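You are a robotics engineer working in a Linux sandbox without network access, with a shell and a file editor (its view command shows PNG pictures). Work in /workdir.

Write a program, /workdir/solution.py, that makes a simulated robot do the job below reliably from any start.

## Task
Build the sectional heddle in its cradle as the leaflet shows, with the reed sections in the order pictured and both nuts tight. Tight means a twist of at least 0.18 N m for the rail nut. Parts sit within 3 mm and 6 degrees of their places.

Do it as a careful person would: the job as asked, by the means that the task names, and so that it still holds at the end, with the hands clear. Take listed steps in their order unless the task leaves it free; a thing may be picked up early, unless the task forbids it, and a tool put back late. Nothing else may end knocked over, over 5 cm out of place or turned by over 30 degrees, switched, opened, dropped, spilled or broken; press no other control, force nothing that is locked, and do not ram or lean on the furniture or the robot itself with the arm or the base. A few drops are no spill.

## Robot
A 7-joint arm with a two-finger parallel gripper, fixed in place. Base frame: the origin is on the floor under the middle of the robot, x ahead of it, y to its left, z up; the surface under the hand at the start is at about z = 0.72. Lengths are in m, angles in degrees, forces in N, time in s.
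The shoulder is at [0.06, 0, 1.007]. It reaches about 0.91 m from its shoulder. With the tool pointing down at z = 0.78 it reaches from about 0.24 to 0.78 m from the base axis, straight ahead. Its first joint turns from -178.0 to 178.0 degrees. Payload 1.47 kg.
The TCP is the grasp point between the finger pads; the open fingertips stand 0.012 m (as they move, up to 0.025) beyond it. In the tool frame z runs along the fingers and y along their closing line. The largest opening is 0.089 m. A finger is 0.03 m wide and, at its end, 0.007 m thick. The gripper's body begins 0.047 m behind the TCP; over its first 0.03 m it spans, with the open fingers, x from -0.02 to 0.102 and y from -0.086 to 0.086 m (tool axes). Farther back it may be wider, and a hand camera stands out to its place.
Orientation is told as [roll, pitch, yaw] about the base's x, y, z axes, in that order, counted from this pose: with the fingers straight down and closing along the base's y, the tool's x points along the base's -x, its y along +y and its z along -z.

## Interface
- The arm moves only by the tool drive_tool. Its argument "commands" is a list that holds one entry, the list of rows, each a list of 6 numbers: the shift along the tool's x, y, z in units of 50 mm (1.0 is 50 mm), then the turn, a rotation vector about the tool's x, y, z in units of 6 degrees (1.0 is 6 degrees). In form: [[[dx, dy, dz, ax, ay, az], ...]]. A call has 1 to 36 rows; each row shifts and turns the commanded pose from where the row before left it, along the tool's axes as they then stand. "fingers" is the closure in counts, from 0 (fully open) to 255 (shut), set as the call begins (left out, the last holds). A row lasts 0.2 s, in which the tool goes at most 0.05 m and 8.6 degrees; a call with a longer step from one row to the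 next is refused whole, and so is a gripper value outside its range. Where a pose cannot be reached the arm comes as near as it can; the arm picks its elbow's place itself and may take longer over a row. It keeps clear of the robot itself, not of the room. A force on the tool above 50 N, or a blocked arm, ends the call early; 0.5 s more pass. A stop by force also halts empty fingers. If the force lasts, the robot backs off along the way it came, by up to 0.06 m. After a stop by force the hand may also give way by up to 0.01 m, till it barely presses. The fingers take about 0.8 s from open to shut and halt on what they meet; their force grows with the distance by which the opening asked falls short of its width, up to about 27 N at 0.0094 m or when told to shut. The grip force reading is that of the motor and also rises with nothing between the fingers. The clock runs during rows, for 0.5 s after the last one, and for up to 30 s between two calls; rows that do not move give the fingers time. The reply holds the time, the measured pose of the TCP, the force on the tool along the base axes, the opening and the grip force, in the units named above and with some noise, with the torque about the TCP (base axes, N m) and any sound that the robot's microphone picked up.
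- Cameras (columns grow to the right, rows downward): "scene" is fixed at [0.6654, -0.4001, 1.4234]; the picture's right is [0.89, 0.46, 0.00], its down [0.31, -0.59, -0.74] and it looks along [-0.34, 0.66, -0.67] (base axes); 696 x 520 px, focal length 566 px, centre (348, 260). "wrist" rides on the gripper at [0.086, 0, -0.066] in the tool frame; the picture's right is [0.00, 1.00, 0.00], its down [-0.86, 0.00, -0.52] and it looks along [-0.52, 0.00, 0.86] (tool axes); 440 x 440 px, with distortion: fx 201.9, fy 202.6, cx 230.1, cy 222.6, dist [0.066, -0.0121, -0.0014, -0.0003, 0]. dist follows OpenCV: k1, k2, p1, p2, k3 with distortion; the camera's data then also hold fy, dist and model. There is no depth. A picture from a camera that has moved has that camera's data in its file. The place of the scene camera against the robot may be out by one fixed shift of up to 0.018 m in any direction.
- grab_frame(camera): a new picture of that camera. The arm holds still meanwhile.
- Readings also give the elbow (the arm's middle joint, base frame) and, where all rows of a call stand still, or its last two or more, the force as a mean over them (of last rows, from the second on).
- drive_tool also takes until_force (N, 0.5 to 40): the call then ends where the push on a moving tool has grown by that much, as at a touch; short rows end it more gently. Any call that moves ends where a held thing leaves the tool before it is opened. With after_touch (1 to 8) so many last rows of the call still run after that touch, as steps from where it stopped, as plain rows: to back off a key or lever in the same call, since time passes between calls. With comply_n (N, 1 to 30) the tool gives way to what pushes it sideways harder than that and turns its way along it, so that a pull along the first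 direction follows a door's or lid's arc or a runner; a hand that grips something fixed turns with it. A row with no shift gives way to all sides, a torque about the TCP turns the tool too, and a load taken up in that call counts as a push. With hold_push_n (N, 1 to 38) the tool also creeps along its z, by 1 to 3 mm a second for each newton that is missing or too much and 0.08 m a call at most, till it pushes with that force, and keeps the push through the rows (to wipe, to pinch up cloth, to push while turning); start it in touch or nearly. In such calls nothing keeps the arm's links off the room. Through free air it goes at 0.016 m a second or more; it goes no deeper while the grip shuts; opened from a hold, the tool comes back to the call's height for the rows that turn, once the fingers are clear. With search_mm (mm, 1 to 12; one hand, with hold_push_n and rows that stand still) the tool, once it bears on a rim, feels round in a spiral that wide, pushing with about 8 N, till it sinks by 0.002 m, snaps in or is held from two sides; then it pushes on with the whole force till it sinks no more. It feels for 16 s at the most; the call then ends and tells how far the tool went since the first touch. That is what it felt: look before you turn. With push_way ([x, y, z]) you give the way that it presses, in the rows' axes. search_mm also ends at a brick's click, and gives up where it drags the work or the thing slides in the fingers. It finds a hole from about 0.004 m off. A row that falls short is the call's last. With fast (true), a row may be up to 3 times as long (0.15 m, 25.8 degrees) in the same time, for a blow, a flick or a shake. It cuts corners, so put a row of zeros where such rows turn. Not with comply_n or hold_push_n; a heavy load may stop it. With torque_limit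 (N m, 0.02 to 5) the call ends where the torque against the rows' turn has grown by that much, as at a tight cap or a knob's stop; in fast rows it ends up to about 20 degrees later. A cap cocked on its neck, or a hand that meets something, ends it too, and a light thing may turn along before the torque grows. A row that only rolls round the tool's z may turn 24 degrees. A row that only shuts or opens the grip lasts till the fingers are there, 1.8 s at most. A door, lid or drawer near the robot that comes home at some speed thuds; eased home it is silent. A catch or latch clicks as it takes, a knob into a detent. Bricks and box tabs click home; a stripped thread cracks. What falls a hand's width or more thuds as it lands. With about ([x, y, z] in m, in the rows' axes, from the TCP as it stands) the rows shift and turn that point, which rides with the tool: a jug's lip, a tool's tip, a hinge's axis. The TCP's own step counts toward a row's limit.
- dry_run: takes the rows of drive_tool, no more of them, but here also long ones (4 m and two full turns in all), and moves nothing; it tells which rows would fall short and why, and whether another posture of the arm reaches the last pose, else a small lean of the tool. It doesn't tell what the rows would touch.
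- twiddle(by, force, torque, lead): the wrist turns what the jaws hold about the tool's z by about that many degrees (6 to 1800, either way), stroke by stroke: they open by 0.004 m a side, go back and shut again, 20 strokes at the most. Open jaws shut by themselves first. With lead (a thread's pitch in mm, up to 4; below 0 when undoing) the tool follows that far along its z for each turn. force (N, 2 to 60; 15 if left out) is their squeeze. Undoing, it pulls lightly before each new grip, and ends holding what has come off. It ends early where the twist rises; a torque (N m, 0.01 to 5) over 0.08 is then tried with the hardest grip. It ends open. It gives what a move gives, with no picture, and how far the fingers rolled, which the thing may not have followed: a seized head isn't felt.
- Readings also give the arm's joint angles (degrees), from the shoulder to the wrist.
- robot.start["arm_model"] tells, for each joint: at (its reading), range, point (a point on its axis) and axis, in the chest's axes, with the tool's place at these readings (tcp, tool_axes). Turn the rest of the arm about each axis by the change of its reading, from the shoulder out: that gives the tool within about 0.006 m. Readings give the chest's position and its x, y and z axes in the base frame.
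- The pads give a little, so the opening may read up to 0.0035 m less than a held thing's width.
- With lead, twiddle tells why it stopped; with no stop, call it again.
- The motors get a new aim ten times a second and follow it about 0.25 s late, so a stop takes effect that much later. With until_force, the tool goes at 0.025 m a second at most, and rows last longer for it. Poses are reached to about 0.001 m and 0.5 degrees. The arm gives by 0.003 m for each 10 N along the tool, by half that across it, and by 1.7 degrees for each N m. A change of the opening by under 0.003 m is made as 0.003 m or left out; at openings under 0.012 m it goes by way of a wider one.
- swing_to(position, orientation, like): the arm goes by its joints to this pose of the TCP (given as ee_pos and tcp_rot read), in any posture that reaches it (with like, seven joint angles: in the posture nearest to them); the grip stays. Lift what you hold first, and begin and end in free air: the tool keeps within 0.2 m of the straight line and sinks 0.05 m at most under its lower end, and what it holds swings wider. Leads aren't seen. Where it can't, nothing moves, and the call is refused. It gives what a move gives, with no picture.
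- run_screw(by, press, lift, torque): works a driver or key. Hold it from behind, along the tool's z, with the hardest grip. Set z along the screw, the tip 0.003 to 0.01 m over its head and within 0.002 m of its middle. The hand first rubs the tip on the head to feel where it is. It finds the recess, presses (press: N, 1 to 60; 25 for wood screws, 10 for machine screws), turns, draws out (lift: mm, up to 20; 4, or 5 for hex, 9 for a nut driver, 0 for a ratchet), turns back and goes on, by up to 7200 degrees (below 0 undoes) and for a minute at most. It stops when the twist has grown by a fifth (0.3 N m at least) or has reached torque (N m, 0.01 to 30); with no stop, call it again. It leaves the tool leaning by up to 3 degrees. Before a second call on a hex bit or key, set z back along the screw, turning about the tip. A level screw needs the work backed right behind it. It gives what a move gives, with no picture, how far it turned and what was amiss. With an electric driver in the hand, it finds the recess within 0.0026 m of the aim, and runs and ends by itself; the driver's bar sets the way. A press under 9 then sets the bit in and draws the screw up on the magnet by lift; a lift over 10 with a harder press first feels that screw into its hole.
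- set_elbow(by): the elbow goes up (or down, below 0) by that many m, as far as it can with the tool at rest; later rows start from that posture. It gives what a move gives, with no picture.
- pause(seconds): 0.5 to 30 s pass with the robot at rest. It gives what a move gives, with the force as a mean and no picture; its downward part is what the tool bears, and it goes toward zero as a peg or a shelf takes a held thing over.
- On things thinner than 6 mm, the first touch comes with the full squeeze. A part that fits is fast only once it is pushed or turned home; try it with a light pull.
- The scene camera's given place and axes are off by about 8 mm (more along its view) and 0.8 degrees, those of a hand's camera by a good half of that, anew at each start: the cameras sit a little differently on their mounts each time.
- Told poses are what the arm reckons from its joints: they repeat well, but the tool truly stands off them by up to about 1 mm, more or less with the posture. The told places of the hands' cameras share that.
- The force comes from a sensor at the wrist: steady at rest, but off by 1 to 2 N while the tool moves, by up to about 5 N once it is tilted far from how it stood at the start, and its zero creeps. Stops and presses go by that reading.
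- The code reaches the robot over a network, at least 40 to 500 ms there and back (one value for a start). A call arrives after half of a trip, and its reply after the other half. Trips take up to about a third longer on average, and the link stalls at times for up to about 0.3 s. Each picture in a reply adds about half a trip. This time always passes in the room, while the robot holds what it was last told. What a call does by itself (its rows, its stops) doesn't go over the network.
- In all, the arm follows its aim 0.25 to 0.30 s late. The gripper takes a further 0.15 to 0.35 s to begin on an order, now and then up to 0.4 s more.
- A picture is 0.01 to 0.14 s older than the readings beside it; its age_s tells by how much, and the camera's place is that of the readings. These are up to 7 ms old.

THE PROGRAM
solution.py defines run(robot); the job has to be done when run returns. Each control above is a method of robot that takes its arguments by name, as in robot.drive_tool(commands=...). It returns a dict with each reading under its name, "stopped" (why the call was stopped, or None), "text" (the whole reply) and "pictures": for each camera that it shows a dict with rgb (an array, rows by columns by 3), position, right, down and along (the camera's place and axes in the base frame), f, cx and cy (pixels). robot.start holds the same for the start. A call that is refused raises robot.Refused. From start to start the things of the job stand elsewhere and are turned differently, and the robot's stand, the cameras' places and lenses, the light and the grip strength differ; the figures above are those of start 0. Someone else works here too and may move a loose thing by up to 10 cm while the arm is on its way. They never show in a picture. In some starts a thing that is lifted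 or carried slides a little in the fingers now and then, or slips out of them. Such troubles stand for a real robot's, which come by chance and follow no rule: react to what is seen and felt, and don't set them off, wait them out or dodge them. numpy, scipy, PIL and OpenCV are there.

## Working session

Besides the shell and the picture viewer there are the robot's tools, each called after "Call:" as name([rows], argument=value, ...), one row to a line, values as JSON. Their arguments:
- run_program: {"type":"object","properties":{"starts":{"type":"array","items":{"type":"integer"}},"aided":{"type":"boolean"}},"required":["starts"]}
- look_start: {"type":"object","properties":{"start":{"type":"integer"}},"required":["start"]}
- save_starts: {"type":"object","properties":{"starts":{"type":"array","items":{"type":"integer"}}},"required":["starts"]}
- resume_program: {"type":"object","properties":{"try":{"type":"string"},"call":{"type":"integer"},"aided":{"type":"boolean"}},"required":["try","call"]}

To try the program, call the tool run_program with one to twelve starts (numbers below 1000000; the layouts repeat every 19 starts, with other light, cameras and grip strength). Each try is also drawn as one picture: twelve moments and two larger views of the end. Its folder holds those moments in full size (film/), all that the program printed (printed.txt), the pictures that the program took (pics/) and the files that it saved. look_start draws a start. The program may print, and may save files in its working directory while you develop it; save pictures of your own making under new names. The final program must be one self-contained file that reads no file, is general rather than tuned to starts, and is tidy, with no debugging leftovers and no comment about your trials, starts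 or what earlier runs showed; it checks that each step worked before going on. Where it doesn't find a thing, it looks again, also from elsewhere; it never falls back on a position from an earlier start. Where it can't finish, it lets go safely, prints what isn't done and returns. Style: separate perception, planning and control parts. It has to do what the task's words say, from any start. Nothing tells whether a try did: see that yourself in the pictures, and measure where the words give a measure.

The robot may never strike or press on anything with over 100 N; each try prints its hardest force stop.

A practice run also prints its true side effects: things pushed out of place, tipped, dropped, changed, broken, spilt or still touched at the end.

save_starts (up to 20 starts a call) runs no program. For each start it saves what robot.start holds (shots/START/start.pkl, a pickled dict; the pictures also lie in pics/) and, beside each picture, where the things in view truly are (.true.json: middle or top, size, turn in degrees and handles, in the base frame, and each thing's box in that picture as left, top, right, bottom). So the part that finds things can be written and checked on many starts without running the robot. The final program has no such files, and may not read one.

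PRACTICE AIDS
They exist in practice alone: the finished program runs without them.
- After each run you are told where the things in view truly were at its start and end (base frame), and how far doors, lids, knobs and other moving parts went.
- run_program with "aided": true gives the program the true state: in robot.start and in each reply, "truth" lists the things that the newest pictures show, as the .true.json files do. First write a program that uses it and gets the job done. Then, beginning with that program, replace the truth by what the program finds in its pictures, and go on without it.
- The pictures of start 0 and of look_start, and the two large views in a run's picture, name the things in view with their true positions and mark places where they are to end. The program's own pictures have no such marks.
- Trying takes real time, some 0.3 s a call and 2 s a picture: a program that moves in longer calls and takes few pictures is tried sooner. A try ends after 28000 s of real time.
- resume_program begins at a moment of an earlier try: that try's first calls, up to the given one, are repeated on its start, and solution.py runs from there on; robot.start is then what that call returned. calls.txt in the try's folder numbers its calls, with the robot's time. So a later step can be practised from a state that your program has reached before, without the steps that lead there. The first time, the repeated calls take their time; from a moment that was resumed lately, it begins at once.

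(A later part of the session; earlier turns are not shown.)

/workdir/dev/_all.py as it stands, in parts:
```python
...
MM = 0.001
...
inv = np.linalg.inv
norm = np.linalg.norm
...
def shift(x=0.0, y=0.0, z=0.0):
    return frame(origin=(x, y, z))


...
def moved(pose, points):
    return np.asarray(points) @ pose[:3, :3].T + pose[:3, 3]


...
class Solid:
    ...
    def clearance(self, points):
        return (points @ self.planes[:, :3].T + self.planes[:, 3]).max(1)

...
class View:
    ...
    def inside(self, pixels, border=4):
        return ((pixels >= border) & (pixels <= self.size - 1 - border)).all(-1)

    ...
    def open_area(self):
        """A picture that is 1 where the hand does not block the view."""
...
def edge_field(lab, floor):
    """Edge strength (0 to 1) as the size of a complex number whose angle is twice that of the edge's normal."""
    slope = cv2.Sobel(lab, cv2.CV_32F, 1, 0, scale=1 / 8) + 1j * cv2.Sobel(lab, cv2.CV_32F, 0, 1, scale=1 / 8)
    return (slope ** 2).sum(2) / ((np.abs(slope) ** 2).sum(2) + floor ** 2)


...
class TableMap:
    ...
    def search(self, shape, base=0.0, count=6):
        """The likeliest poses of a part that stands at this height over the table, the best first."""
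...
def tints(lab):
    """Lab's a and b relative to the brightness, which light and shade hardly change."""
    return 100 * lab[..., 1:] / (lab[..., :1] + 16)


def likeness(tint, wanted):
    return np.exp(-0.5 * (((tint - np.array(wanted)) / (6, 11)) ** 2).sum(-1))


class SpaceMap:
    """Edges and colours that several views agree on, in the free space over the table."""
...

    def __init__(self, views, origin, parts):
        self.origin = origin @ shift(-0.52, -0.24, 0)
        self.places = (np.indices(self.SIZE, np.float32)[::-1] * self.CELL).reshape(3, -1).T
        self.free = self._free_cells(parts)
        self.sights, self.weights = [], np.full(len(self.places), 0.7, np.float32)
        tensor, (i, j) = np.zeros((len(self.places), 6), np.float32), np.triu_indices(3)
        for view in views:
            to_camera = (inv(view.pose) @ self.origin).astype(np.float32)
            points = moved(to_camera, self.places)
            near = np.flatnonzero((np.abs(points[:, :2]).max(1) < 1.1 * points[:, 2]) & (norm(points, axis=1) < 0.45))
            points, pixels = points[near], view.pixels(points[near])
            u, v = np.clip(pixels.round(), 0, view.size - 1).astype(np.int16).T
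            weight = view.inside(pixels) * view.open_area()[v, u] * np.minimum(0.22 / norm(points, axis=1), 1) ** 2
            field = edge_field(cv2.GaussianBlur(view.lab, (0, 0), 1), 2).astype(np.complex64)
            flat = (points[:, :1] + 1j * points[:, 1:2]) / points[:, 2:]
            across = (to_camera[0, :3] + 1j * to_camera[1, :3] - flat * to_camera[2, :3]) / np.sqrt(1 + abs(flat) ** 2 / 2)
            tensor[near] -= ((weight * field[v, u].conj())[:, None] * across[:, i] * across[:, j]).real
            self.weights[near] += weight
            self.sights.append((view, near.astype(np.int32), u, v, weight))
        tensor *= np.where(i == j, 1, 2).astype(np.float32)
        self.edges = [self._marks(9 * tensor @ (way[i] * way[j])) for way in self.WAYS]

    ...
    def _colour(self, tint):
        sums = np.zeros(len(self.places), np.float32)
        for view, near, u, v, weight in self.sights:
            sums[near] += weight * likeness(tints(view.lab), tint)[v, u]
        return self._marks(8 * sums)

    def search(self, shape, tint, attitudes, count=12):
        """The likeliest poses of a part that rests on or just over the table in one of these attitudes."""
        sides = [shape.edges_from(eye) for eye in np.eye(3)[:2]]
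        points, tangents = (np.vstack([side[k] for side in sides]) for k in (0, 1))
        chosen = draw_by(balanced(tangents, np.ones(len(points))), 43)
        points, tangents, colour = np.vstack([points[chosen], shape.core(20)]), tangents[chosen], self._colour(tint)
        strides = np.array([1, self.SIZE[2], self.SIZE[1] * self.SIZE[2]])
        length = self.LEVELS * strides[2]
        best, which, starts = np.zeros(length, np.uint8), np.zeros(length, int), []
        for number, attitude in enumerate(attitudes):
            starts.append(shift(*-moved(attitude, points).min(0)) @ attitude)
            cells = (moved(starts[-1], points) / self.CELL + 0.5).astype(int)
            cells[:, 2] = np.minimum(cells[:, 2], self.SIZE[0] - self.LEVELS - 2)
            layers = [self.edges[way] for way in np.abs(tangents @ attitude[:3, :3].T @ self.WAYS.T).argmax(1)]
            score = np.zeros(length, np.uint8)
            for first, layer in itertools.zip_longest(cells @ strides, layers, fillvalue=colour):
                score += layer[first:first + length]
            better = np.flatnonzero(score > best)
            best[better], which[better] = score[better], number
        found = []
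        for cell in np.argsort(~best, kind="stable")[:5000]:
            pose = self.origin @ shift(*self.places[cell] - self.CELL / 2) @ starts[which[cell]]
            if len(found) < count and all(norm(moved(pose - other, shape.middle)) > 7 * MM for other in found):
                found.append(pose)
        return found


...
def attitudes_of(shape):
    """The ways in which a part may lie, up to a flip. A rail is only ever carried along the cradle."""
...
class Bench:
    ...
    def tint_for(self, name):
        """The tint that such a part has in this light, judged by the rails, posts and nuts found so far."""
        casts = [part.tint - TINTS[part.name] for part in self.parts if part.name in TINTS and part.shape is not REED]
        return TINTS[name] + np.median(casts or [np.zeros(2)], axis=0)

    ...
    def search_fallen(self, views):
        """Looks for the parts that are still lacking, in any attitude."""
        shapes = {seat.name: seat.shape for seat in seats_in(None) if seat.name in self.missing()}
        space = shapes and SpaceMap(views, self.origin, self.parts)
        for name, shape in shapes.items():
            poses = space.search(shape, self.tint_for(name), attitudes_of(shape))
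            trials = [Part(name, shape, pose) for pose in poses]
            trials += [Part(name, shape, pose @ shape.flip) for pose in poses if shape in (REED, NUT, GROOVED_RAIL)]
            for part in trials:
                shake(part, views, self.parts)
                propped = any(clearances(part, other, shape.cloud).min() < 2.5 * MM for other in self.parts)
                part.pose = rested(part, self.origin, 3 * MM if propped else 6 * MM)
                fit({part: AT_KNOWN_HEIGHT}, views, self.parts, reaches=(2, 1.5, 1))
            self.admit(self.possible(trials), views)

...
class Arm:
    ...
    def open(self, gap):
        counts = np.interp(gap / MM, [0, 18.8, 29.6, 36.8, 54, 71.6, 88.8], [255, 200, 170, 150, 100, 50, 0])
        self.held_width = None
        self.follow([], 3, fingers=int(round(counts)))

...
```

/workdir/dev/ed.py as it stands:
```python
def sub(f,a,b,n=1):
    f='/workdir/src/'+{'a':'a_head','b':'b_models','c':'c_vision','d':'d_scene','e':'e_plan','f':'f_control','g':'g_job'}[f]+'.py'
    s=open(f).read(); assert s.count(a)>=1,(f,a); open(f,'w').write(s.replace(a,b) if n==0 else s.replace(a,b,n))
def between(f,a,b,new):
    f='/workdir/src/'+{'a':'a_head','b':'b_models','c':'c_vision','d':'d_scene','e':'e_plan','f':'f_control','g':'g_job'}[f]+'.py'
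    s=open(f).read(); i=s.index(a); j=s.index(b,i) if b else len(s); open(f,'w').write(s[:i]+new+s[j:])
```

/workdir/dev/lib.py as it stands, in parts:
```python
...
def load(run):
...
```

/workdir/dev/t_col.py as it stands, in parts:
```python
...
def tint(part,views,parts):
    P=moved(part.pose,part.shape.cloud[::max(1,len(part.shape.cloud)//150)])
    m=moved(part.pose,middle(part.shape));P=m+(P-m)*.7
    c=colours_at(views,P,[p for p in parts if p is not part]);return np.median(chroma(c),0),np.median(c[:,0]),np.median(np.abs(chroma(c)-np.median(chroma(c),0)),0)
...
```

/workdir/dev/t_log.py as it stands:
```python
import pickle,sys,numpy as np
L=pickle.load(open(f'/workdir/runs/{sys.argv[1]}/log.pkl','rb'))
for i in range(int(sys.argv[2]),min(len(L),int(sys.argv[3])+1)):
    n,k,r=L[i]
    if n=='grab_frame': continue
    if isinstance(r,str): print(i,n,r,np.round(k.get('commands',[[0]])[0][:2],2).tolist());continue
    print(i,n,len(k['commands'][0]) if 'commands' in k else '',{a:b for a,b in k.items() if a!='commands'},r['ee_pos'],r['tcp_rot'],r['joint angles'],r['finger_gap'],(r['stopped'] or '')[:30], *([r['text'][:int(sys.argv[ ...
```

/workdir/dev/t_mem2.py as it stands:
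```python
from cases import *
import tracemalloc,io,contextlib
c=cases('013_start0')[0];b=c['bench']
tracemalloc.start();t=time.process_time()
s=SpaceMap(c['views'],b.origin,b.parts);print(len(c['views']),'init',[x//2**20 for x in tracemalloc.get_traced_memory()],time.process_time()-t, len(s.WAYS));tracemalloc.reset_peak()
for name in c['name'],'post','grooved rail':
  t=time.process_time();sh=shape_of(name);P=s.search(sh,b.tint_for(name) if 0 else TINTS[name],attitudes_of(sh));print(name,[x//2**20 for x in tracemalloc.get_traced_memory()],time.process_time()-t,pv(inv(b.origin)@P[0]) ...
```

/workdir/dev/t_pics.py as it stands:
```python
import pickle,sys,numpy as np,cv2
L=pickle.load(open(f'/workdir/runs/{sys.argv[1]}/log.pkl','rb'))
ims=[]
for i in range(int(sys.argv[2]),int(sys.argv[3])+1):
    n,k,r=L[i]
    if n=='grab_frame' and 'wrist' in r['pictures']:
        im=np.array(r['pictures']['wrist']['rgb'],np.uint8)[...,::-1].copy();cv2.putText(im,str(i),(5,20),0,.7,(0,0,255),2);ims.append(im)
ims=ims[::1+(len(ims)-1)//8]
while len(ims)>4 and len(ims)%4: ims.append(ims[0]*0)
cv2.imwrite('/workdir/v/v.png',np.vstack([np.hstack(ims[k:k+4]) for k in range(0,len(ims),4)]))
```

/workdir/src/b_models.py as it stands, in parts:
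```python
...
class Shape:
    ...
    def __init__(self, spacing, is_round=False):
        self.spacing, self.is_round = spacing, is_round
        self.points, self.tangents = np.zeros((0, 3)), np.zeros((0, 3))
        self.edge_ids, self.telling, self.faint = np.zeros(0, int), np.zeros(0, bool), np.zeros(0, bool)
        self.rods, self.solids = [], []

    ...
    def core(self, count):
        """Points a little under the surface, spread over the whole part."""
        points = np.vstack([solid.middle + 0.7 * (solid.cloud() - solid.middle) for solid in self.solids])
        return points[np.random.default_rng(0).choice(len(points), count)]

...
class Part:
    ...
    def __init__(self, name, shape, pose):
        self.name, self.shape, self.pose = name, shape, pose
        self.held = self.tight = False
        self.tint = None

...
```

```bash
cd /workdir/dev && python3 - <<'E'
from ed import *
between('c','    def __init__(self, views, origin, parts):\n        self.origin = origin @ shift(-0.52','    def search(self, shape, tint, attitudes','''    def __init__(self, views, origin, parts, wanted):
        """Gives each cell marks from 0 to 4: for an edge along each of the ways, and for each wanted tint."""
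        self.origin = origin @ shift(-0.52, -0.24, 0)
        layers = [(view.open_area(), edge_field(cv2.GaussianBlur(view.lab, (0, 0), 1), 2).astype(np.complex64),
                   np.dstack([likeness(tints(view.lab), tint) for tint in wanted.values()]).astype(np.float32))
                  for view in views]
        free = self._free_cells(parts)
        marks = np.zeros((len(self.WAYS) + len(wanted), len(free)), np.uint8)
        for cells in np.split(np.arange(len(free)), self.SIZE[0]):
            cells = cells[free[cells]]
            marks[:, cells] = np.clip(self._agreement(self._places(cells), views, layers), 0, 4).T
        for row in marks:
            row[:] = ndimage.maximum_filter(row.reshape(self.SIZE), 2).ravel()
        self.edges, self.colours = marks[:len(self.WAYS)], dict(zip(wanted, marks[len(self.WAYS):]))

    def _places(self, cells):
        return np.transpose(np.unravel_index(cells, self.SIZE)[::-1]).astype(np.float32) * self.CELL

    def _free_cells(self, parts):
        free = np.ones(np.prod(self.SIZE), bool)
        numbers = np.arange(len(free), dtype=np.int32).reshape(self.SIZE)
        for part in parts:
            pose = inv(self.origin) @ part.pose
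            for solid in part.shape.solids:
                corners = np.maximum(moved(pose, solid.corners)[:, ::-1] / self.CELL, 1).astype(int)
                near = numbers[tuple(map(slice, corners.min(0) - 1, corners.max(0) + 3))].ravel()
                free[near[solid.clearance(moved(inv(pose), self._places(near))) < 2 * MM]] = False
        return free

    def _agreement(self, places, views, layers):
        """How well the views agree at each place, on each way of an edge and on each tint."""
        i, j = np.triu_indices(3)
        weights, tensor = np.full((len(places), 1), 0.7), np.zeros((len(places), 6))
        colours = np.zeros((len(places), layers[0][2].shape[2]))
        for view, (mask, field, alike) in zip(views, layers):
            to_camera = (inv(view.pose) @ self.origin).astype(np.float32)
            points = moved(to_camera, places)
            near = np.flatnonzero((np.abs(points[:, :2]).max(1) < 1.1 * points[:, 2]) & (norm(points, axis=1) < 0.45))
            points, pixels = points[near], view.pixels(points[near])
            u, v = np.clip(pixels.round(), 0, view.size - 1).astype(np.int16).T
            weight = (view.inside(pixels) * mask[v, u] * np.minimum(0.22 / norm(points, axis=1), 1) ** 2)[:, None]
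            flat = (points[:, :1] + 1j * points[:, 1:2]) / points[:, 2:]
            across = to_camera[0, :3] + 1j * to_camera[1, :3] - flat * to_camera[2, :3]
            across /= np.sqrt(1 + abs(flat) ** 2 / 2)
            tensor[near] -= (weight * field[v, u, None].conj() * across[:, i] * across[:, j]).real
            colours[near] += weight * alike[v, u]
            weights[near] += weight
        return np.c_[9 * tensor @ (np.where(i == j, 1, 2) * self.WAYS[:, i] * self.WAYS[:, j]).T, 8 * colours] / weights

''')
sub('c','def search(self, shape, tint, attitudes, count=12):','def search(self, shape, name, attitudes, count=12):')
sub('c','''        points, tangents, colour = np.vstack([points[chosen], shape.core(20)]), tangents[chosen], self._colour(tint)
''','''        points, tangents = np.vstack([points[chosen], shape.core(20)]), tangents[chosen]
''')
sub('c','fillvalue=colour','fillvalue=self.colours[name]')
sub('c','shift(*self.places[cell] - self.CELL / 2)','shift(*self._places(cell) - self.CELL / 2)')
sub('d','SpaceMap(views, self.origin, self.parts)','SpaceMap(views, self.origin, self.parts, {name: self.tint_for(name) for name in shapes})')
sub('d','space.search(shape, self.tint_for(name), attitudes_of(shape))','space.search(shape, name, attitudes_of(shape))')
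E
sed -i "s/s=SpaceMap(c\['views'\],b.origin,b.parts)/s=SpaceMap(c['views'],b.origin,b.parts,{n:TINTS[n] for n in (c['name'],'post','grooved rail')})/; s/b.tint_for(name) if 0 else TINTS\[name\]/name/" t_mem2.py; python3 t_mem2.py
```

```text
12 init [114, 226] 11.637658046 45
blue reed [114, 128] 12.200147413 [133.99 -56.44   5.5   76.87 -55.85 -55.85] [148.99 -50.44  14.5   76.87 -55.85 -55.85]
post [114, 128] 1.725347997 [  80.93    6.73   33.02  108.67    8.7  -134.19] [-28.26  -8.28  36.14  -4.4   83.92   4.88]
grooved rail [114, 131] 25.858174600999998 [  -2.34 -144.52   35.5   -89.73   -8.24    8.24] [ -0.31 -16.    48.56 -59.99   2.72   1.57]
```

```bash
cd /workdir/dev && cat > x_rec.py <<'E'
import pickle as _pk, time as _time, traceback as _tb, resource as _rs
np.set_printoptions(precision=2,suppress=True,linewidth=220)
CALLS=1300
class _Rec:
    def __init__(s,robot):
        s._r=robot; s.start=robot.start; s.Refused=robot.Refused; s.log=[]; s.f=open('log.stream','wb'); s.put(('start',{},robot.start))
    def put(s,x): s.log.append(0); _pk.dump(x,s.f); s.f.flush()
    def __getattr__(s,name):
        f=getattr(s._r,name)
        def call(**k):
            if len(s.log)>CALLS: raise RuntimeError('call cap')
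            try: r=f(**k)
            except s.Refused as e:
                s.put((name,k,str(e))); print('   REFUSED',name,e); raise
            s.put((name,k,r))
            if r.get('stopped'): print('   [%d] %s stopped: %s F=%s'%(len(s.log)-1,name,r['stopped'],r.get('wrist_force')))
            return r
        return call
_run=run
def run(robot):
    rec=_Rec(robot); globals()['REC']=rec
    t=_time.process_time()
    import contextlib
    with open('out.txt','w',buffering=1) as out:
        try:
            with contextlib.redirect_stdout(out): _run(rec)
        except Exception: print(_tb.format_exc()[-600:]); out.write(_tb.format_exc())
    print(' | '.join(l[:70].strip() for l in open('out.txt') if l.startswith(('Setback','The hed','Not done','Fitted'))))
    print('cpu %.0f'%(_time.process_time()-t),'calls',len(rec.log),'peak MB',_rs.getrusage(0).ru_maxrss//1024)
E
cat > pack.py <<'E'
import pickle,glob,os
for f in glob.glob('/workdir/runs/*/log.stream'):
    L=[];h=open(f,'rb')
    try:
        while 1: L.append(pickle.load(h))
    except Exception: pass
    pickle.dump(L,open(f[:-6]+'pkl','wb'));os.remove(f)
E
grep -n "REC\.\|\.log" x_*.py | grep -v x_rec; df -h /workdir | tail -1; cd ..; sed -n 232,284p runs/035_start75/out.txt | cut -c1-220
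```

```text
x_drop.py:21:        a=len(REC.log);h.tour(survey_poses(b.bench.origin,len(cases)+1))
x_drop.py:22:        cases.append(dict(name=part.name,at=at,first=a,last=len(REC.log),error=arm.hand_camera.error,origin=b.bench.origin,parts=[(p.name,p.pose,p.tint) for p in b.bench.parts]))
x_seed.py:7:        T=[t for n,k,r in REC.log if isinstance(r,dict) for t in r.get('truth',[])]
/dev/vda        252G   11G   71G  13% /
   hold [0. 0. 0.]  [-0.04  0.86  0.83] [-0.09 -0.2  -0.01 -0.    0.03  0.12]
   hold [0.75 0.   0.  ]  [-0.06  0.82  0.81] [-0.24 -0.27 -0.01 -0.05  0.21  0.12]
   hold [0. 0. 0.]  [-0.06  0.81  0.61] [-0.1   0.   -0.01 -0.13  0.16 -0.05]
   confirm studded rail 0.67 [-0.2   0.21  0.   -0.    0.01  0.04] 
   hold [0. 0. 0.]  [-0.07  0.86  0.83] [-0.25 -0.05 -0.01 -0.02  0.14 -0.  ]
   confirm studded rail 0.0 [0. 0. 0. 0. 0. 0.] 
   miss [ 0.32 -0.09 -0.71 -0.22  0.09  0.33]
   hold [0. 0. 0.]  [-0.07  0.83  0.8 ] [-0.23  0.01 -0.01 -0.09  0.14 -0.04]
   confirm studded rail 0.0 [0. 0. 0. 0. 0. 0.] 
   miss [ 0.3  -0.72 -0.24 -0.17  0.22 -0.21]
   hold [0. 0. 0.]  [-0.07  0.82  0.77] [-0.2   0.02 -0.01 -0.01  0.14 -0.04]
   confirm studded rail 0.0 [0. 0. 0. 0. 0. 0.] 
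   miss [-0.42 -0.15  0.5  -0.24  0.21 -0.21]
   hold [0. 0. 0.]  [-0.07  0.86  0.8 ] [-0.21  0.03 -0.01 -0.07  0.13 -0.05]
   confirm studded rail 0.0 [0. 0. 0. 0. 0. 0.] 
   miss [ 0.06 -0.64  0.24 -0.17  0.24 -0.22]
   hold [0. 0. 0.]  [-0.07  0.85  0.79] [-0.2  -0.05 -0.   -0.01  0.12 -0.01]
   confirm studded rail 0.0 [0. 0. 0. 0. 0. 0.] 
   miss [ 0.21  1.09  0.33 -0.53 -0.06  0.3 ]
   hold [0. 0. 0.]  [-0.07  0.86  0.78] [-0.22 -0.02 -0.01 -0.05  0.14 -0.02]
   confirm studded rail 0.0 [0. 0. 0. 0. 0. 0.] 
   miss [-0.63 -0.   -0.18 -0.49 -0.07  0.31]
   hold [0. 0. 0.]  [-0.08  0.81  0.68] [-0.04  0.19 -0.01 -0.16  0.1  -0.11]
   left [-0.04 -0.27 28.37 -0.38 -0.67  0.29] [-0.2, 0.4, 1.0] [-0.17, -0.2, 0.04]
   [291] drive_tool stopped: stopped in row 5: the force on the tool changed by as much as was asked; the commanded pose now lies on the row's line, as far along as the tool got F=[0.9, -0.5, 0.9]
   hold [-4.5  -0.75  2.25] SLID [0.03 0.82 0.79] [ 0.3   0.01  0.02  0.01  0.02 -0.05]
   left [ 1.    0.1  17.45 -0.46 -2.71  0.24] [0.9, -0.5, 0.9] [0.01, -0.14, 0.0]
   [293] drive_tool stopped: stopped in row 4: the force on the tool changed by as much as was asked; the commanded pose now lies on the row's line, as far along as the tool got F=[1.5, -1.3, 0.6]
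   hold [-4.5  -0.75  2.25]  [-0.09  0.46  0.75] [ 0.01 -0.04  0.    0.03 -0.   -0.03]
   left [ 0.71  0.43 17.31 -0.48 -2.64  0.28] [1.5, -1.3, 0.6] [0.09, -0.07, -0.03]
   [295] drive_tool stopped: stopped in row 5: the force on the tool changed by as much as was asked; the commanded pose now lies on the row's line, as far along as the tool got F=[0.0, -0.6, -3.6]
   hold [-4.5  -0.75  2.25]  [-0.06  0.59  0.54] [-0.04 -0.23  0.01  0.32 -0.26  0.1 ]
   left [ 0.73  3.17 15.13 -1.08 -2.19  0.44] [0.0, -0.6, -3.6] [0.08, 0.17, 0.01]
Setback: the grooved rail does not go home.
297
   [297] drive_tool stopped: stopped in row 16: the force on the tool passed its limit at 70 N (the readings are from after the stop); the commanded pose is now the measured one F=[1.1, -1.0, -1.0]
   elbow [58.8, 24.9, 31.3, 97.6, -14.0, 61.8, 139.3] [0.1219, 0.154, 1.2541] [0.1064, 0.5663, 0.9094]
   elbow [76.7, 22.1, 10.0, 97.9, -4.0, 60.7, 132.7] [0.0881, 0.1559, 1.2589] [0.1064, 0.5662, 0.9092] 660.3
   confirm cradle 0.85 [ 0.11  0.43  0.03 -0.02  0.01  0.14] 
   confirm red reed 0.74 [ 0.47 -0.05  0.01 -0.01  0.   -0.4 ] 
   confirm rack 0.88 [ 0.04  0.03  0.02  0.04 -0.01  0.04] 
   confirm rack 0.88 [ 0.01  0.03 -0.    0.   -0.    0.07] 
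   confirm nut 0.86 [ 0.11  0.02  0.01 -0.   -0.    0.  ] 
   confirm nut 0.79 [-0.03 -0.07 -0.    0.    0.   -0.  ] 
   confirm red reed 0.57 [-0.02  0.02 -0.   -0.   -0.   -0.28] 
   confirm red reed 0.57 [-0.02  0.03 -0.    0.   -0.   -0.3 ] wide
survey 328 [ 3.49 -0.19  0.91 -0.14  0.14  0.03]
[('cradle', 0, 0, 0, 0.87), ('leaflet', 0, 140, 1, 0.0), ('red reed', 266, 15, 2, 0.69, 65, 49), ('rack', 266, -22, -1, 0.82), ('rack', -265, -22, 0, 0.7), ('nut', -215, -51, 0, 0.93), ('nut', 423, -117, -1, 0.93), ('red
grooved rail 666.0 328
   grip grooved rail 176 180 0 [62.   -0.   29.42] to [  0.53   0.51 112.03   0.08   0.01   0.22]
   confirm grooved rail 0.75 [ 0.35  0.5   0.   -0.   -0.   -0.1 ] 
   [332] drive_tool stopped: stopped in row 9: the force on the tool changed by as much as was asked; the commanded pose now lies on the row's line, as far along as the tool got F=[0.1, -0.4, 1.1]
Setback: the fingers met something on the way to the grooved rail.
```

```bash
cd /workdir; sed -n 226,296p runs/035_start68/out.txt | cut -c1-200 | grep -v "confirm \(cradle\|rack\|red\|nut\)"
```

```text
   [255] drive_tool stopped: stopped in row 22: the force on the tool changed by as much as was asked; the commanded pose now lies on the row's line, as far along as the tool got F=[-0.1, -0.1, 0.4]
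   hold [-0.75  0.75  0.  ]  [-0.08  0.16  0.76] [-0.15 -0.34 -0.01 -0.26 -0.05  0.  ]
   left [-0.13  0.49  0.47 -0.24 -0.02 -0.12] [-0.1, -0.1, 0.4] [0.04, -0.01, 0.0]
   shows post 0.73 [0.69 0.6  0.02 0.33 0.19 0.  ] 
grooved rail 434.9 260
   grip grooved rail -178 180 0 [-62.     0.    29.42] to [ -0.28  -0.28 112.65   0.04   0.05   0.13]
   confirm grooved rail 0.97 [-0.57  0.22  0.    0.    0.04  0.01] 
   closed 0.0259 [ 0.18 -0.28  0.45 -0.09 -0.    0.09]
   hold [0. 0. 0.]  [-0.07  0.91  0.87] [-0.02 -0.04  0.    0.15 -0.03  0.04]
   hold [0. 0. 0.]  [-0.07  0.86  0.75] [ 0.19 -0.03 -0.01 -0.12 -0.09  0.03]
   hold [0.75 0.   0.  ]  [-0.05  0.64  0.45] [0.09 0.44 0.01 0.12 0.09 0.24]
   confirm studded rail 0.75 [ 0.61  0.66 -0.   -0.   -0.    0.05] 
   hold [0.75 0.   0.  ]  [-0.05  0.59  0.3 ] [0.2  0.11 0.01 0.11 0.13 0.09]
   confirm studded rail 0.0 [ 0. -0.  0.  0.  0.  0.] 
   miss [ 0.65  0.45 -0.59  0.07  0.15 -0.44]
   hold [0.75 0.   0.  ]  [-0.06  0.59  0.33] [0.19 0.12 0.01 0.1  0.13 0.12]
   confirm studded rail 0.0 [ 0. -0.  0.  0.  0.  0.] 
   miss [ 0.23 -0.32 -0.1   0.02  0.24  0.02]
   hold [0.75 0.   0.  ]  [-0.05  0.64  0.36] [0.13 0.09 0.01 0.15 0.14 0.08]
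   left [ 0.09 -0.38 27.1   0.08  0.29  0.08] [0.4, -0.5, -1.2] [0.08, 0.05, 0.0]
   [278] drive_tool stopped: stopped in row 7: the force on the tool changed by as much as was asked; the commanded pose now lies on the row's line, as far along as the tool got F=[0.3, -0.5, 0.9]
   hold [0.75 0.   0.  ]  [-0.04  0.54  0.58] [ 0.05 -0.38 -0.02 -0.57 -0.43 -0.04]
   left [-0.13 -1.42  1.98 -0.51 -0.55 -0.  ] [0.3, -0.5, 0.9] [0.1, 0.11, 0.02]
   [280] drive_tool stopped: stopped in row 2: the force on the tool changed by as much as was asked; the commanded pose now lies on the row's line, as far along as the tool got F=[-0.1, 0.0, -0.8]
   hold [0.75 0.   0.  ]  [-0.06  0.42  0.68] [-0.01 -0.39 -0.02 -0.57 -0.42 -0.04]
   left [-0.42  0.23  1.94 -0.49 -0.57 -0.09] [-0.1, 0.0, -0.8] [0.05, 0.06, -0.04]
   hold [0.75 0.   0.  ]  [-0.06  0.43  0.67] [-0.01 -0.37 -0.02 -0.54 -0.39 -0.04]
   left [-0.63  0.86  1.85 -0.29 -0.54 -0.1 ] [-0.8, -3.2, 11.9] [-0.19, 0.06, -0.04]
Setback: the grooved rail does not go home.
284
   [285] drive_tool stopped: stopped in row 6: the force on the tool changed by as much as was asked; the commanded pose now lies on the row's line, as far along as the tool got F=[-0.2, -0.7, 2.0]
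   elbow [50.4, 19.0, 42.0, 104.7, -14.1, 61.8, 52.9] [0.1171, 0.1238, 1.2711] [0.08, 0.536, 0.9283]
   elbow [75.2, 15.0, 13.9, 105.0, -3.9, 60.5, 45.8] [0.0799, 0.1239, 1.2772] [0.0799, 0.5359, 0.9285] 545.8
survey 316 [-5.7  -2.68  7.5  -0.03  0.55 -0.47]
[('cradle', 0, 0, 0, 0.75), ('leaflet', 0, 142, -1, 0.0), ('rack', 265, -23, 0, 0.71), ('rack', -265, -22, -1, 0.66), ('nut', -188, -164, 0, 0.81), ('nut', 386, -58, 0, 0.8), ('red reed', 265, 15, 2, 
grooved rail 545.8 316
   grip grooved rail 2 0 0 [62.   -0.   29.42] to [  0.1    0.37 112.02  -0.01   0.     0.24]
   confirm grooved rail 0.92 [-0.31 -0.13 -0.   -0.   -0.03  0.02] 
   closed 0.0259 [ 0.12 -0.16  0.71  0.03  0.32 -0.12]
   hold [0. 0. 0.]  [-0.06  0.92  0.88] [ 0.04  0.38 -0.01  0.14  0.2  -0.03]
   hold [-1.5  -0.75  0.  ]  [-0.07  0.82  0.91] [ 0.1   0.62 -0.01  0.04  0.04 -0.14]
   hold [-1.5  -0.75  0.  ]  [-0.05  0.79  0.92] [ 0.03  0.7  -0.01 -0.02  0.02 -0.19]
   confirm studded rail 0.66 [-0.25  0.59  0.   -0.   -0.01 -0.34] 
   hold [-1.5  -0.75  0.  ]  [-0.06  0.83  0.79] [ 0.18  0.62  0.   -0.18 -0.04 -0.2 ]
   confirm studded rail 0.0 [0. 0. 0. 0. 0. 0.] 
   miss [ 0.58 -0.06  0.24 -0.09 -0.14  0.18]
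   hold [-2.25 -0.75  0.  ]  [-0.05  0.86  0.82] [ 0.16  0.55  0.01 -0.39 -0.17 -0.2 ]
   left [ 0.35  0.13 27.66 -0.29  0.14  0.18] [0.0, -0.3, -1.1] [0.0, -0.04, 0.0]
   [332] drive_tool stopped: stopped in row 7: the force on the tool changed by as much as was asked; the commanded pose now lies on the row's line, as far along as the tool got F=[-0.2, 0.1, 0.3]
   hold [-2.25 -0.75  0.  ]  [-0.05  0.57  0.83] [-0.07  0.52  0.   -0.33 -0.15 -0.16]
   left [ 0.34  0.03  1.12 -0.06  0.61  0.24] [-0.2, 0.1, 0.3] [-0.18, -0.14, -0.02]
   [334] drive_tool stopped: stopped in row 2: the force on the tool changed by as much as was asked; the commanded pose now lies on the row's line, as far along as the tool got F=[-0.2, 0.1, -0.1]
   hold [-2.25 -0.75  0.  ]  [-0.04  0.6   0.81] [ 0.15  0.51  0.01 -0.28 -0.16 -0.1 ]
   left [-0.12  1.2   0.98 -0.26  0.59  0.07] [-0.2, 0.1, -0.1] [-0.11, -0.1, -0.03]
   hold [-2.25 -0.75  0.  ]  [-0.05  0.59  0.83] [ 0.12  0.52  0.   -0.23 -0.08 -0.11]
   left [-0.1   1.64  0.75  0.05  0.46  0.07] [-1.3, -2.6, 11.3] [-0.06, 0.2, 0.04]
Setback: the grooved rail does not go home.
338
   [339] drive_tool stopped: stopped in row 6: the force on the tool changed by as much as was asked; the commanded pose now lies on the row's line, as far along as the tool got F=[-0.4, -0.2, 0.3]
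   elbow [52.9, 29.3, 46.0, 93.6, -22.5, 66.6, 59.1] [0.1359, 0.1621, 1.245] [0.0611, 0.5767, 0.929]
   elbow [59.9, 26.3, 36.5, 93.9, -16.9, 65.2, 55.6] [0.117, 0.1609, 1.251] [0.0612, 0.5767, 0.929] 658.3
```

```bash
cd /workdir/dev && python3 t_log.py 035_start75 274 300 | cut -c1-230; python3 t_pics.py 035_start75 286 296
```

```text
274 drive_tool 15 {} [0.1962, 0.456, 0.9245] [0.0, -0.1, -45.0] [68.4, 3.8, 5.0, 119.8, -0.5, 56.4, -61.3] 0.026 
276 drive_tool 8 {} [0.2316, 0.4907, 0.9182] [-0.5, 0.5, -44.4] [66.5, 12.3, 4.3, 109.9, -0.3, 58.1, -64.7] 0.026 
277 drive_tool 7 {} [0.2316, 0.4906, 0.8991] [-0.5, 0.5, -44.4] [66.3, 13.6, 4.5, 111.5, -0.5, 55.2, -64.6] 0.026 
279 drive_tool 3 {} [0.2317, 0.4905, 0.9001] [-0.5, 0.6, -44.9] [66.3, 13.5, 4.5, 111.5, -0.4, 55.2, -64.3] 0.026 
281 drive_tool 3 {} [0.2315, 0.4916, 0.9005] [-0.5, 0.6, -44.9] [66.3, 13.6, 4.5, 111.2, -0.4, 55.4, -64.2] 0.026 
283 drive_tool 3 {} [0.2317, 0.4907, 0.9004] [-0.5, 0.6, -44.9] [66.3, 13.5, 4.5, 111.4, -0.4, 55.3, -64.2] 0.026 
285 drive_tool 3 {} [0.2323, 0.4917, 0.9002] [-0.8, 0.3, -44.4] [66.3, 14.0, 4.5, 110.7, -0.6, 55.9, -64.6] 0.026 
287 drive_tool 3 {} [0.2311, 0.4914, 0.8998] [-0.8, 0.3, -44.4] [66.3, 13.9, 4.6, 110.9, -0.6, 55.8, -64.5] 0.026 
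289 drive_tool 4 {'until_force': 5} [0.2313, 0.491, 0.8889] [-0.8, -0.4, -44.3] [66.5, 14.9, 4.6, 111.4, -1.4, 54.6, -63.9] 0.026 
291 drive_tool 8 {'until_force': 6} [0.2319, 0.4909, 0.8781] [-0.6, 0.1, -44.5] [66.0, 15.5, 4.8, 112.5, -1.2, 52.5, -64.1] 0.026 stopped in row 5: the force on
293 drive_tool 7 {'until_force': 12} [0.2319, 0.4915, 0.8781] [-0.6, 0.1, -44.4] [65.8, 15.6, 5.1, 112.4, -1.2, 52.5, -64.0] 0.026 stopped in row 4: the force on
295 drive_tool 7 {'until_force': 20} [0.2329, 0.493, 0.876] [-1.0, 0.3, -44.5] [65.3, 16.3, 5.4, 111.8, -1.0, 52.8, -64.3] 0.026 stopped in row 5: the force on
297 drive_tool 19 {} [0.1403, 0.4348, 0.8196] [1.3, 1.9, -53.6] [68.8, 7.4, 10.5, 135.9, -1.4, 34.6, -46.0] 0.0213 stopped in row 16: the force o
298 drive_tool 3 {'fingers': 147} [0.1402, 0.4362, 0.8207] [1.2, 2.5, -53.5] [68.5, 7.3, 10.6, 135.9, -0.5, 34.3, -46.9] 0.038 
299 drive_tool 10 {} [0.1413, 0.4349, 0.9097] [1.1, 2.5, -53.6] [67.3, -2.9, 11.5, 130.8, 2.3, 49.6, -49.0] 0.038 
300 drive_tool 15 {} [0.1439, 0.434, 1.0801] [1.0, 2.5, -53.6] [65.5, -9.4, 11.7, 108.9, 3.2, 78.0, -49.9] 0.038 
```

View /workdir/v/v.png

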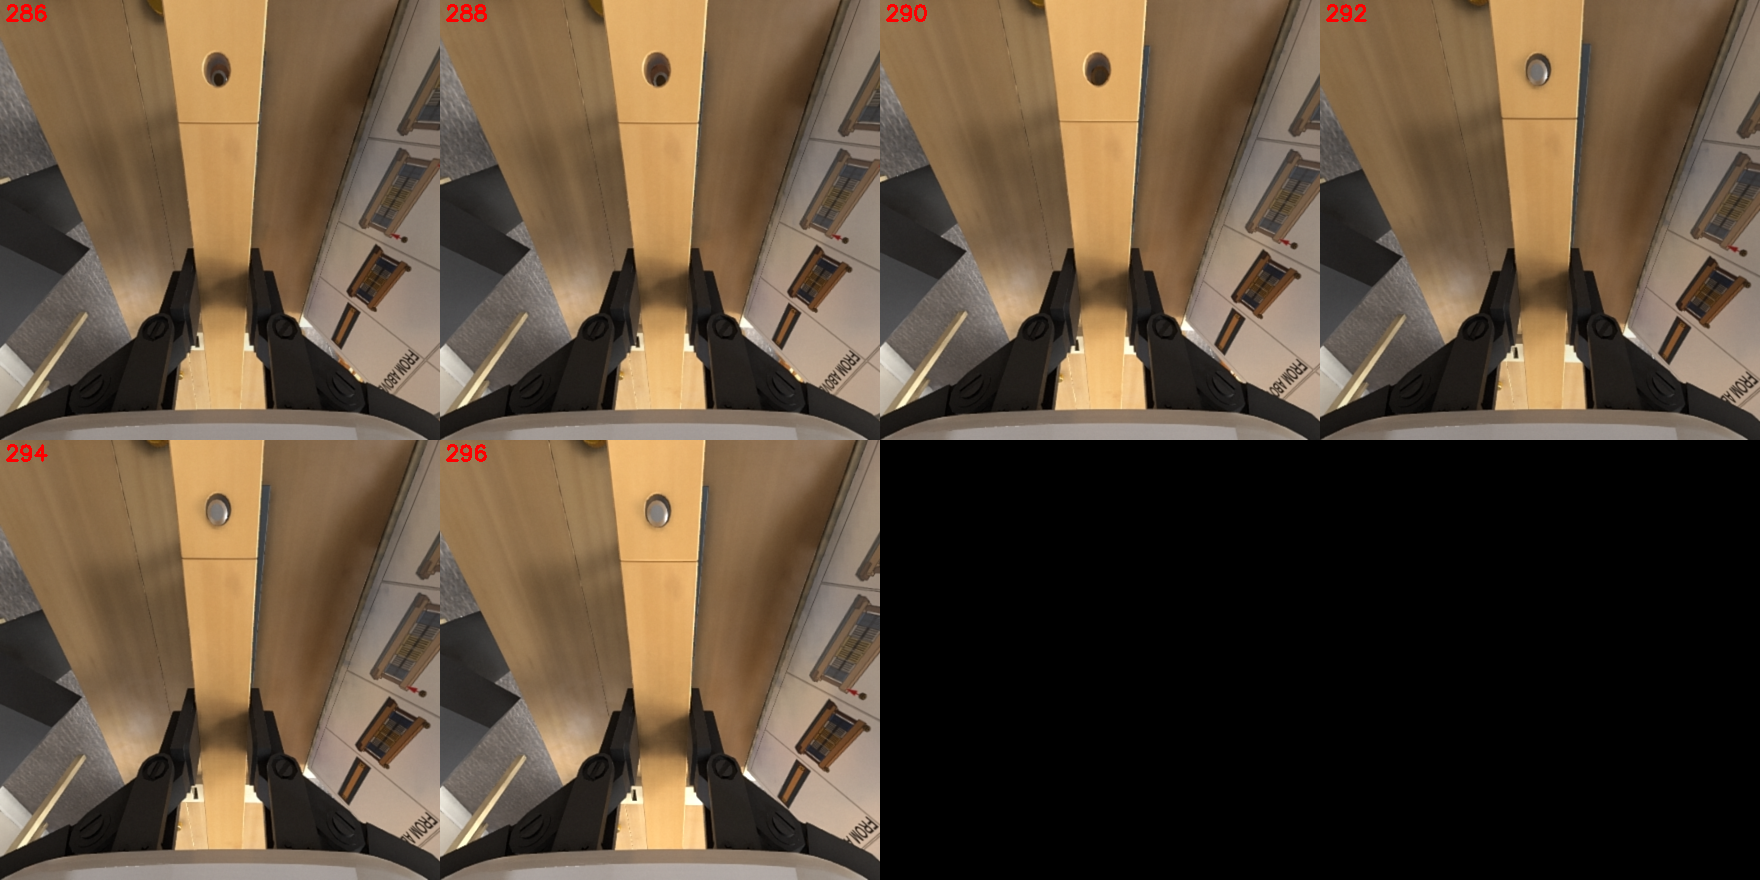

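```bash
cd /workdir/dev && cat t_torque.py; ls ../runs/*/log.pkl | wc -l; python3 t_torque.py $(cd ../runs; ls -d 035* 023* 022* | while read r; do [ -f $r/log.pkl ] && echo $r; done) 2>&1 | cut -c1-200 | tail -70
```

```text
import pickle,sys,numpy as np
for run in sys.argv[1:]:
    L=pickle.load(open(f'/workdir/runs/{run}/log.pkl','rb'));out=''
    for i,(n,k,r) in enumerate(L):
        if not isinstance(r,dict): continue
        if n=='twiddle': out+='\n  %d twiddle rolled %s %s Tz %.2f |'%(i,r.get('fingers rolled'),(r.get('stopped') or r['text'].split('\n')[0])[:70],r['ft_torque'][2])
        if 'torque_limit' in k: out+=' %.2f:%s(%.2f,g%.0f)'%(k['torque_limit'],'Y' if r['stopped'] else 'n',r['ft_torque'][2],r['grip_force'])
    print(run,out)
82
  284 twiddle rolled 1130.0 time: 512.5 Tz 0.00 |
  287 twiddle rolled 900.0 time: 575.3 Tz 0.00 | 0.18:n(0.02,g23) 0.18:Y(-0.10,g23) 0.23:n(0.17,g23) 0.23:n(0.19,g23) 0.23:n(0.14,g22) 0.23:n(0.17,g23) 0.23:n(0.14,g22) 0.23:n(0.10,g23) 0.23:n(0.14,g2
  359 twiddle rolled 990.0 time: 868.1 Tz 0.00 |
  362 twiddle rolled 900.0 time: 931.0 Tz 0.00 | 0.18:n(-0.01,g23) 0.18:n(0.02,g23) 0.18:Y(-0.11,g23) 0.23:n(0.19,g23) 0.23:n(0.12,g23) 0.23:n(0.14,g23) 0.23:n(0.12,g23) 0.23:n(0.16,g23) 0.23:n(0.11,g
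023_start47 
  291 twiddle rolled 1130.0 time: 538.6 Tz -0.01 |
  294 twiddle rolled 890.0 time: 603.8 Tz -0.01 | 0.18:n(-0.05,g28) 0.18:Y(-0.17,g28) 0.23:Y(-0.13,g28)
  330 twiddle rolled 1150.0 time: 732.6 Tz -0.02 |
  333 twiddle rolled 900.0 time: 795.9 Tz -0.01 | 0.18:n(0.07,g28) 0.18:Y(-0.15,g28) 0.23:Y(-0.20,g28)
023_start50 
  328 twiddle rolled 950.0 time: 706.2 Tz -0.01 |
  331 twiddle rolled 900.0 time: 770.1 Tz -0.01 | 0.18:n(-0.02,g28) 0.18:n(-0.02,g28) 0.18:Y(-0.16,g28) 0.23:Y(-0.08,g28)
  394 twiddle rolled 1170.0 time: 941.2 Tz -0.01 |
  397 twiddle rolled 900.0 time: 1004.9 Tz -0.01 | 0.18:Y(-0.15,g28) 0.23:Y(-0.09,g28)
023_start52 
  327 twiddle rolled 1120.0 time: 638.7 Tz 0.00 |
  330 twiddle rolled 900.0 time: 702.4 Tz 0.00 | 0.18:n(-0.02,g28) 0.18:Y(-0.12,g28) 0.23:Y(-0.14,g28)
  366 twiddle rolled 1160.0 time: 833.0 Tz 0.00 |
  369 twiddle rolled 900.0 time: 896.3 Tz -0.01 | 0.18:n(0.12,g28) 0.18:Y(-0.19,g28) 0.23:Y(-0.13,g28)
023_start55 
  325 twiddle rolled 1120.0 time: 566.8 Tz 0.01 |
  328 twiddle rolled 900.0 time: 630.1 Tz 0.01 | 0.18:n(0.01,g27) 0.18:Y(-0.16,g28) 0.23:Y(-0.19,g28)
  364 twiddle rolled 1150.0 time: 757.0 Tz 0.00 |
  367 twiddle rolled 910.0 time: 820.5 Tz 0.00 | 0.18:n(0.18,g29) 0.18:Y(-0.05,g28) 0.23:Y(-0.11,g28)
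023_start56 
  281 twiddle rolled 940.0 time: 565.7 Tz 0.02 |
  284 twiddle rolled 890.0 time: 628.8 Tz 0.01 | 0.18:n(0.03,g28) 0.18:n(0.03,g28) 0.18:n(0.11,g28) 0.18:Y(-0.14,g28) 0.23:n(0.23,g28) 0.23:Y(-0.13,g28)
  334 twiddle rolled 1140.0 time: 796.9 Tz 0.01 |
  337 twiddle rolled 900.0 time: 862.1 Tz 0.00 | 0.18:n(0.08,g28) 0.18:Y(-0.17,g28) 0.23:n(0.19,g28) 0.23:n(0.15,g28) 0.23:Y(-0.11,g28)
035_start59 
  393 twiddle rolled 1120.0 time: 802.2 Tz -0.02 |
  396 twiddle rolled 890.0 time: 866.3 Tz -0.03 | 0.18:n(-0.04,g23) 0.18:Y(-0.19,g23) 0.23:n(0.14,g24) 0.23:n(0.14,g23) 0.23:n(0.12,g23) 0.23:n(0.13,g23) 0.23:n(0.10,g23) 0.23:Y(-0.18,g23)
  452 twiddle rolled 1140.0 time: 1104.7 Tz -0.03 |
  455 twiddle rolled 900.0 time: 1168.4 Tz -0.02 | 0.18:n(0.03,g23) 0.18:Y(-0.18,g22) 0.23:n(0.11,g23) 0.23:Y(-0.16,g23)
035_start63 
  297 twiddle rolled 930.0 time: 557.9 Tz -0.02 |
  300 twiddle rolled 900.0 time: 621.8 Tz -0.01 | 0.18:n(0.03,g28) 0.18:n(0.02,g28) 0.18:n(0.08,g28) 0.18:Y(-0.18,g28) 0.23:Y(-0.16,g28)
  346 twiddle rolled 1150.0 time: 767.5 Tz 0.00 |
  349 twiddle rolled 900.0 time: 830.6 Tz -0.01 | 0.18:n(0.12,g28) 0.18:n(0.21,g27) 0.18:Y(-0.17,g28) 0.23:Y(-0.11,g28)
035_start65 
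  297 twiddle rolled 960.0 time: 550.2 Tz 0.00 |
  300 twiddle rolled 890.0 time: 612.9 Tz 0.01 | 0.18:n(-0.02,g28) 0.18:n(-0.02,g28) 0.18:Y(-0.09,g28) 0.23:Y(-0.12,g28)
  344 twiddle rolled 1170.0 time: 752.2 Tz 0.02 |
  347 twiddle rolled 900.0 time: 815.4 Tz 0.02 | 0.18:Y(-0.10,g28) 0.23:Y(-0.09,g28)
035_start68 
  473 twiddle rolled 950.0 time: 912.6 Tz 0.00 |
  476 twiddle rolled 880.0 time: 975.3 Tz -0.02 | 0.18:n(-0.03,g21) 0.18:n(-0.03,g21) 0.18:n(0.00,g22) 0.18:Y(-0.12,g21) 0.23:n(0.12,g21) 0.23:n(0.15,g21) 0.23:n(0.11,g21) 0.23:n(0.13,g21) 0.23:n(0.12
  556 twiddle rolled 960.0 time: 1308.1 Tz -0.02 |
  559 twiddle rolled 900.0 time: 1372.0 Tz -0.02 | 0.18:n(-0.03,g21) 0.18:n(-0.01,g21) 0.18:n(0.09,g21) 0.18:Y(-0.12,g21) 0.23:n(0.12,g21) 0.23:n(0.10,g21) 0.23:n(0.09,g21) 0.23:n(0.11,g20) 0.23:n(0.1
035_start69 
  329 twiddle rolled 1120.0 time: 603.2 Tz -0.02 |
  332 twiddle rolled 910.0 time: 667.4 Tz -0.01 | 0.18:n(0.00,g28) 0.18:Y(-0.17,g28) 0.23:Y(-0.16,g28)
  368 twiddle rolled 1160.0 time: 796.9 Tz -0.01 |
  371 twiddle rolled 910.0 time: 860.2 Tz -0.01 | 0.18:Y(-0.15,g28) 0.23:n(0.18,g28) 0.23:n(0.20,g27) 0.23:Y(-0.19,g28)
035_start70 
  298 twiddle rolled 1130.0 time: 556.1 Tz 0.00 |
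  301 twiddle rolled 890.0 time: 618.4 Tz 0.00 | 0.18:n(0.01,g27) 0.18:Y(-0.17,g27) 0.23:Y(-0.15,g27)
  337 twiddle rolled 1160.0 time: 743.9 Tz 0.00 |
  340 twiddle rolled 900.0 time: 807.9 Tz 0.00 | 0.18:Y(-0.18,g28) 0.23:n(0.21,g28) 0.23:Y(-0.14,g28)
035_start72 
  299 twiddle rolled 1130.0 time: 550.1 Tz -0.01 |
  302 twiddle rolled 900.0 time: 613.4 Tz -0.02 | 0.18:n(-0.02,g27) 0.18:Y(-0.16,g28) 0.23:Y(-0.19,g28)
  340 twiddle rolled 1160.0 time: 741.6 Tz -0.02 |
  343 twiddle rolled 900.0 time: 805.0 Tz -0.02 | 0.18:Y(-0.19,g28) 0.23:Y(-0.21,g28)
035_start73 
  309 twiddle rolled 1140.0 time: 720.8 Tz 0.00 |
  312 twiddle rolled 890.0 time: 785.9 Tz 0.00 | 0.18:n(0.05,g25) 0.18:Y(-0.12,g24) 0.23:Y(-0.17,g25)
  366 twiddle rolled 1190.0 time: 956.5 Tz 0.00 |
  369 twiddle rolled 880.0 time: 1021.6 Tz 0.00 | 0.18:Y(-0.17,g25) 0.23:n(0.20,g25) 0.23:Y(-0.16,g25)
035_start75 
```

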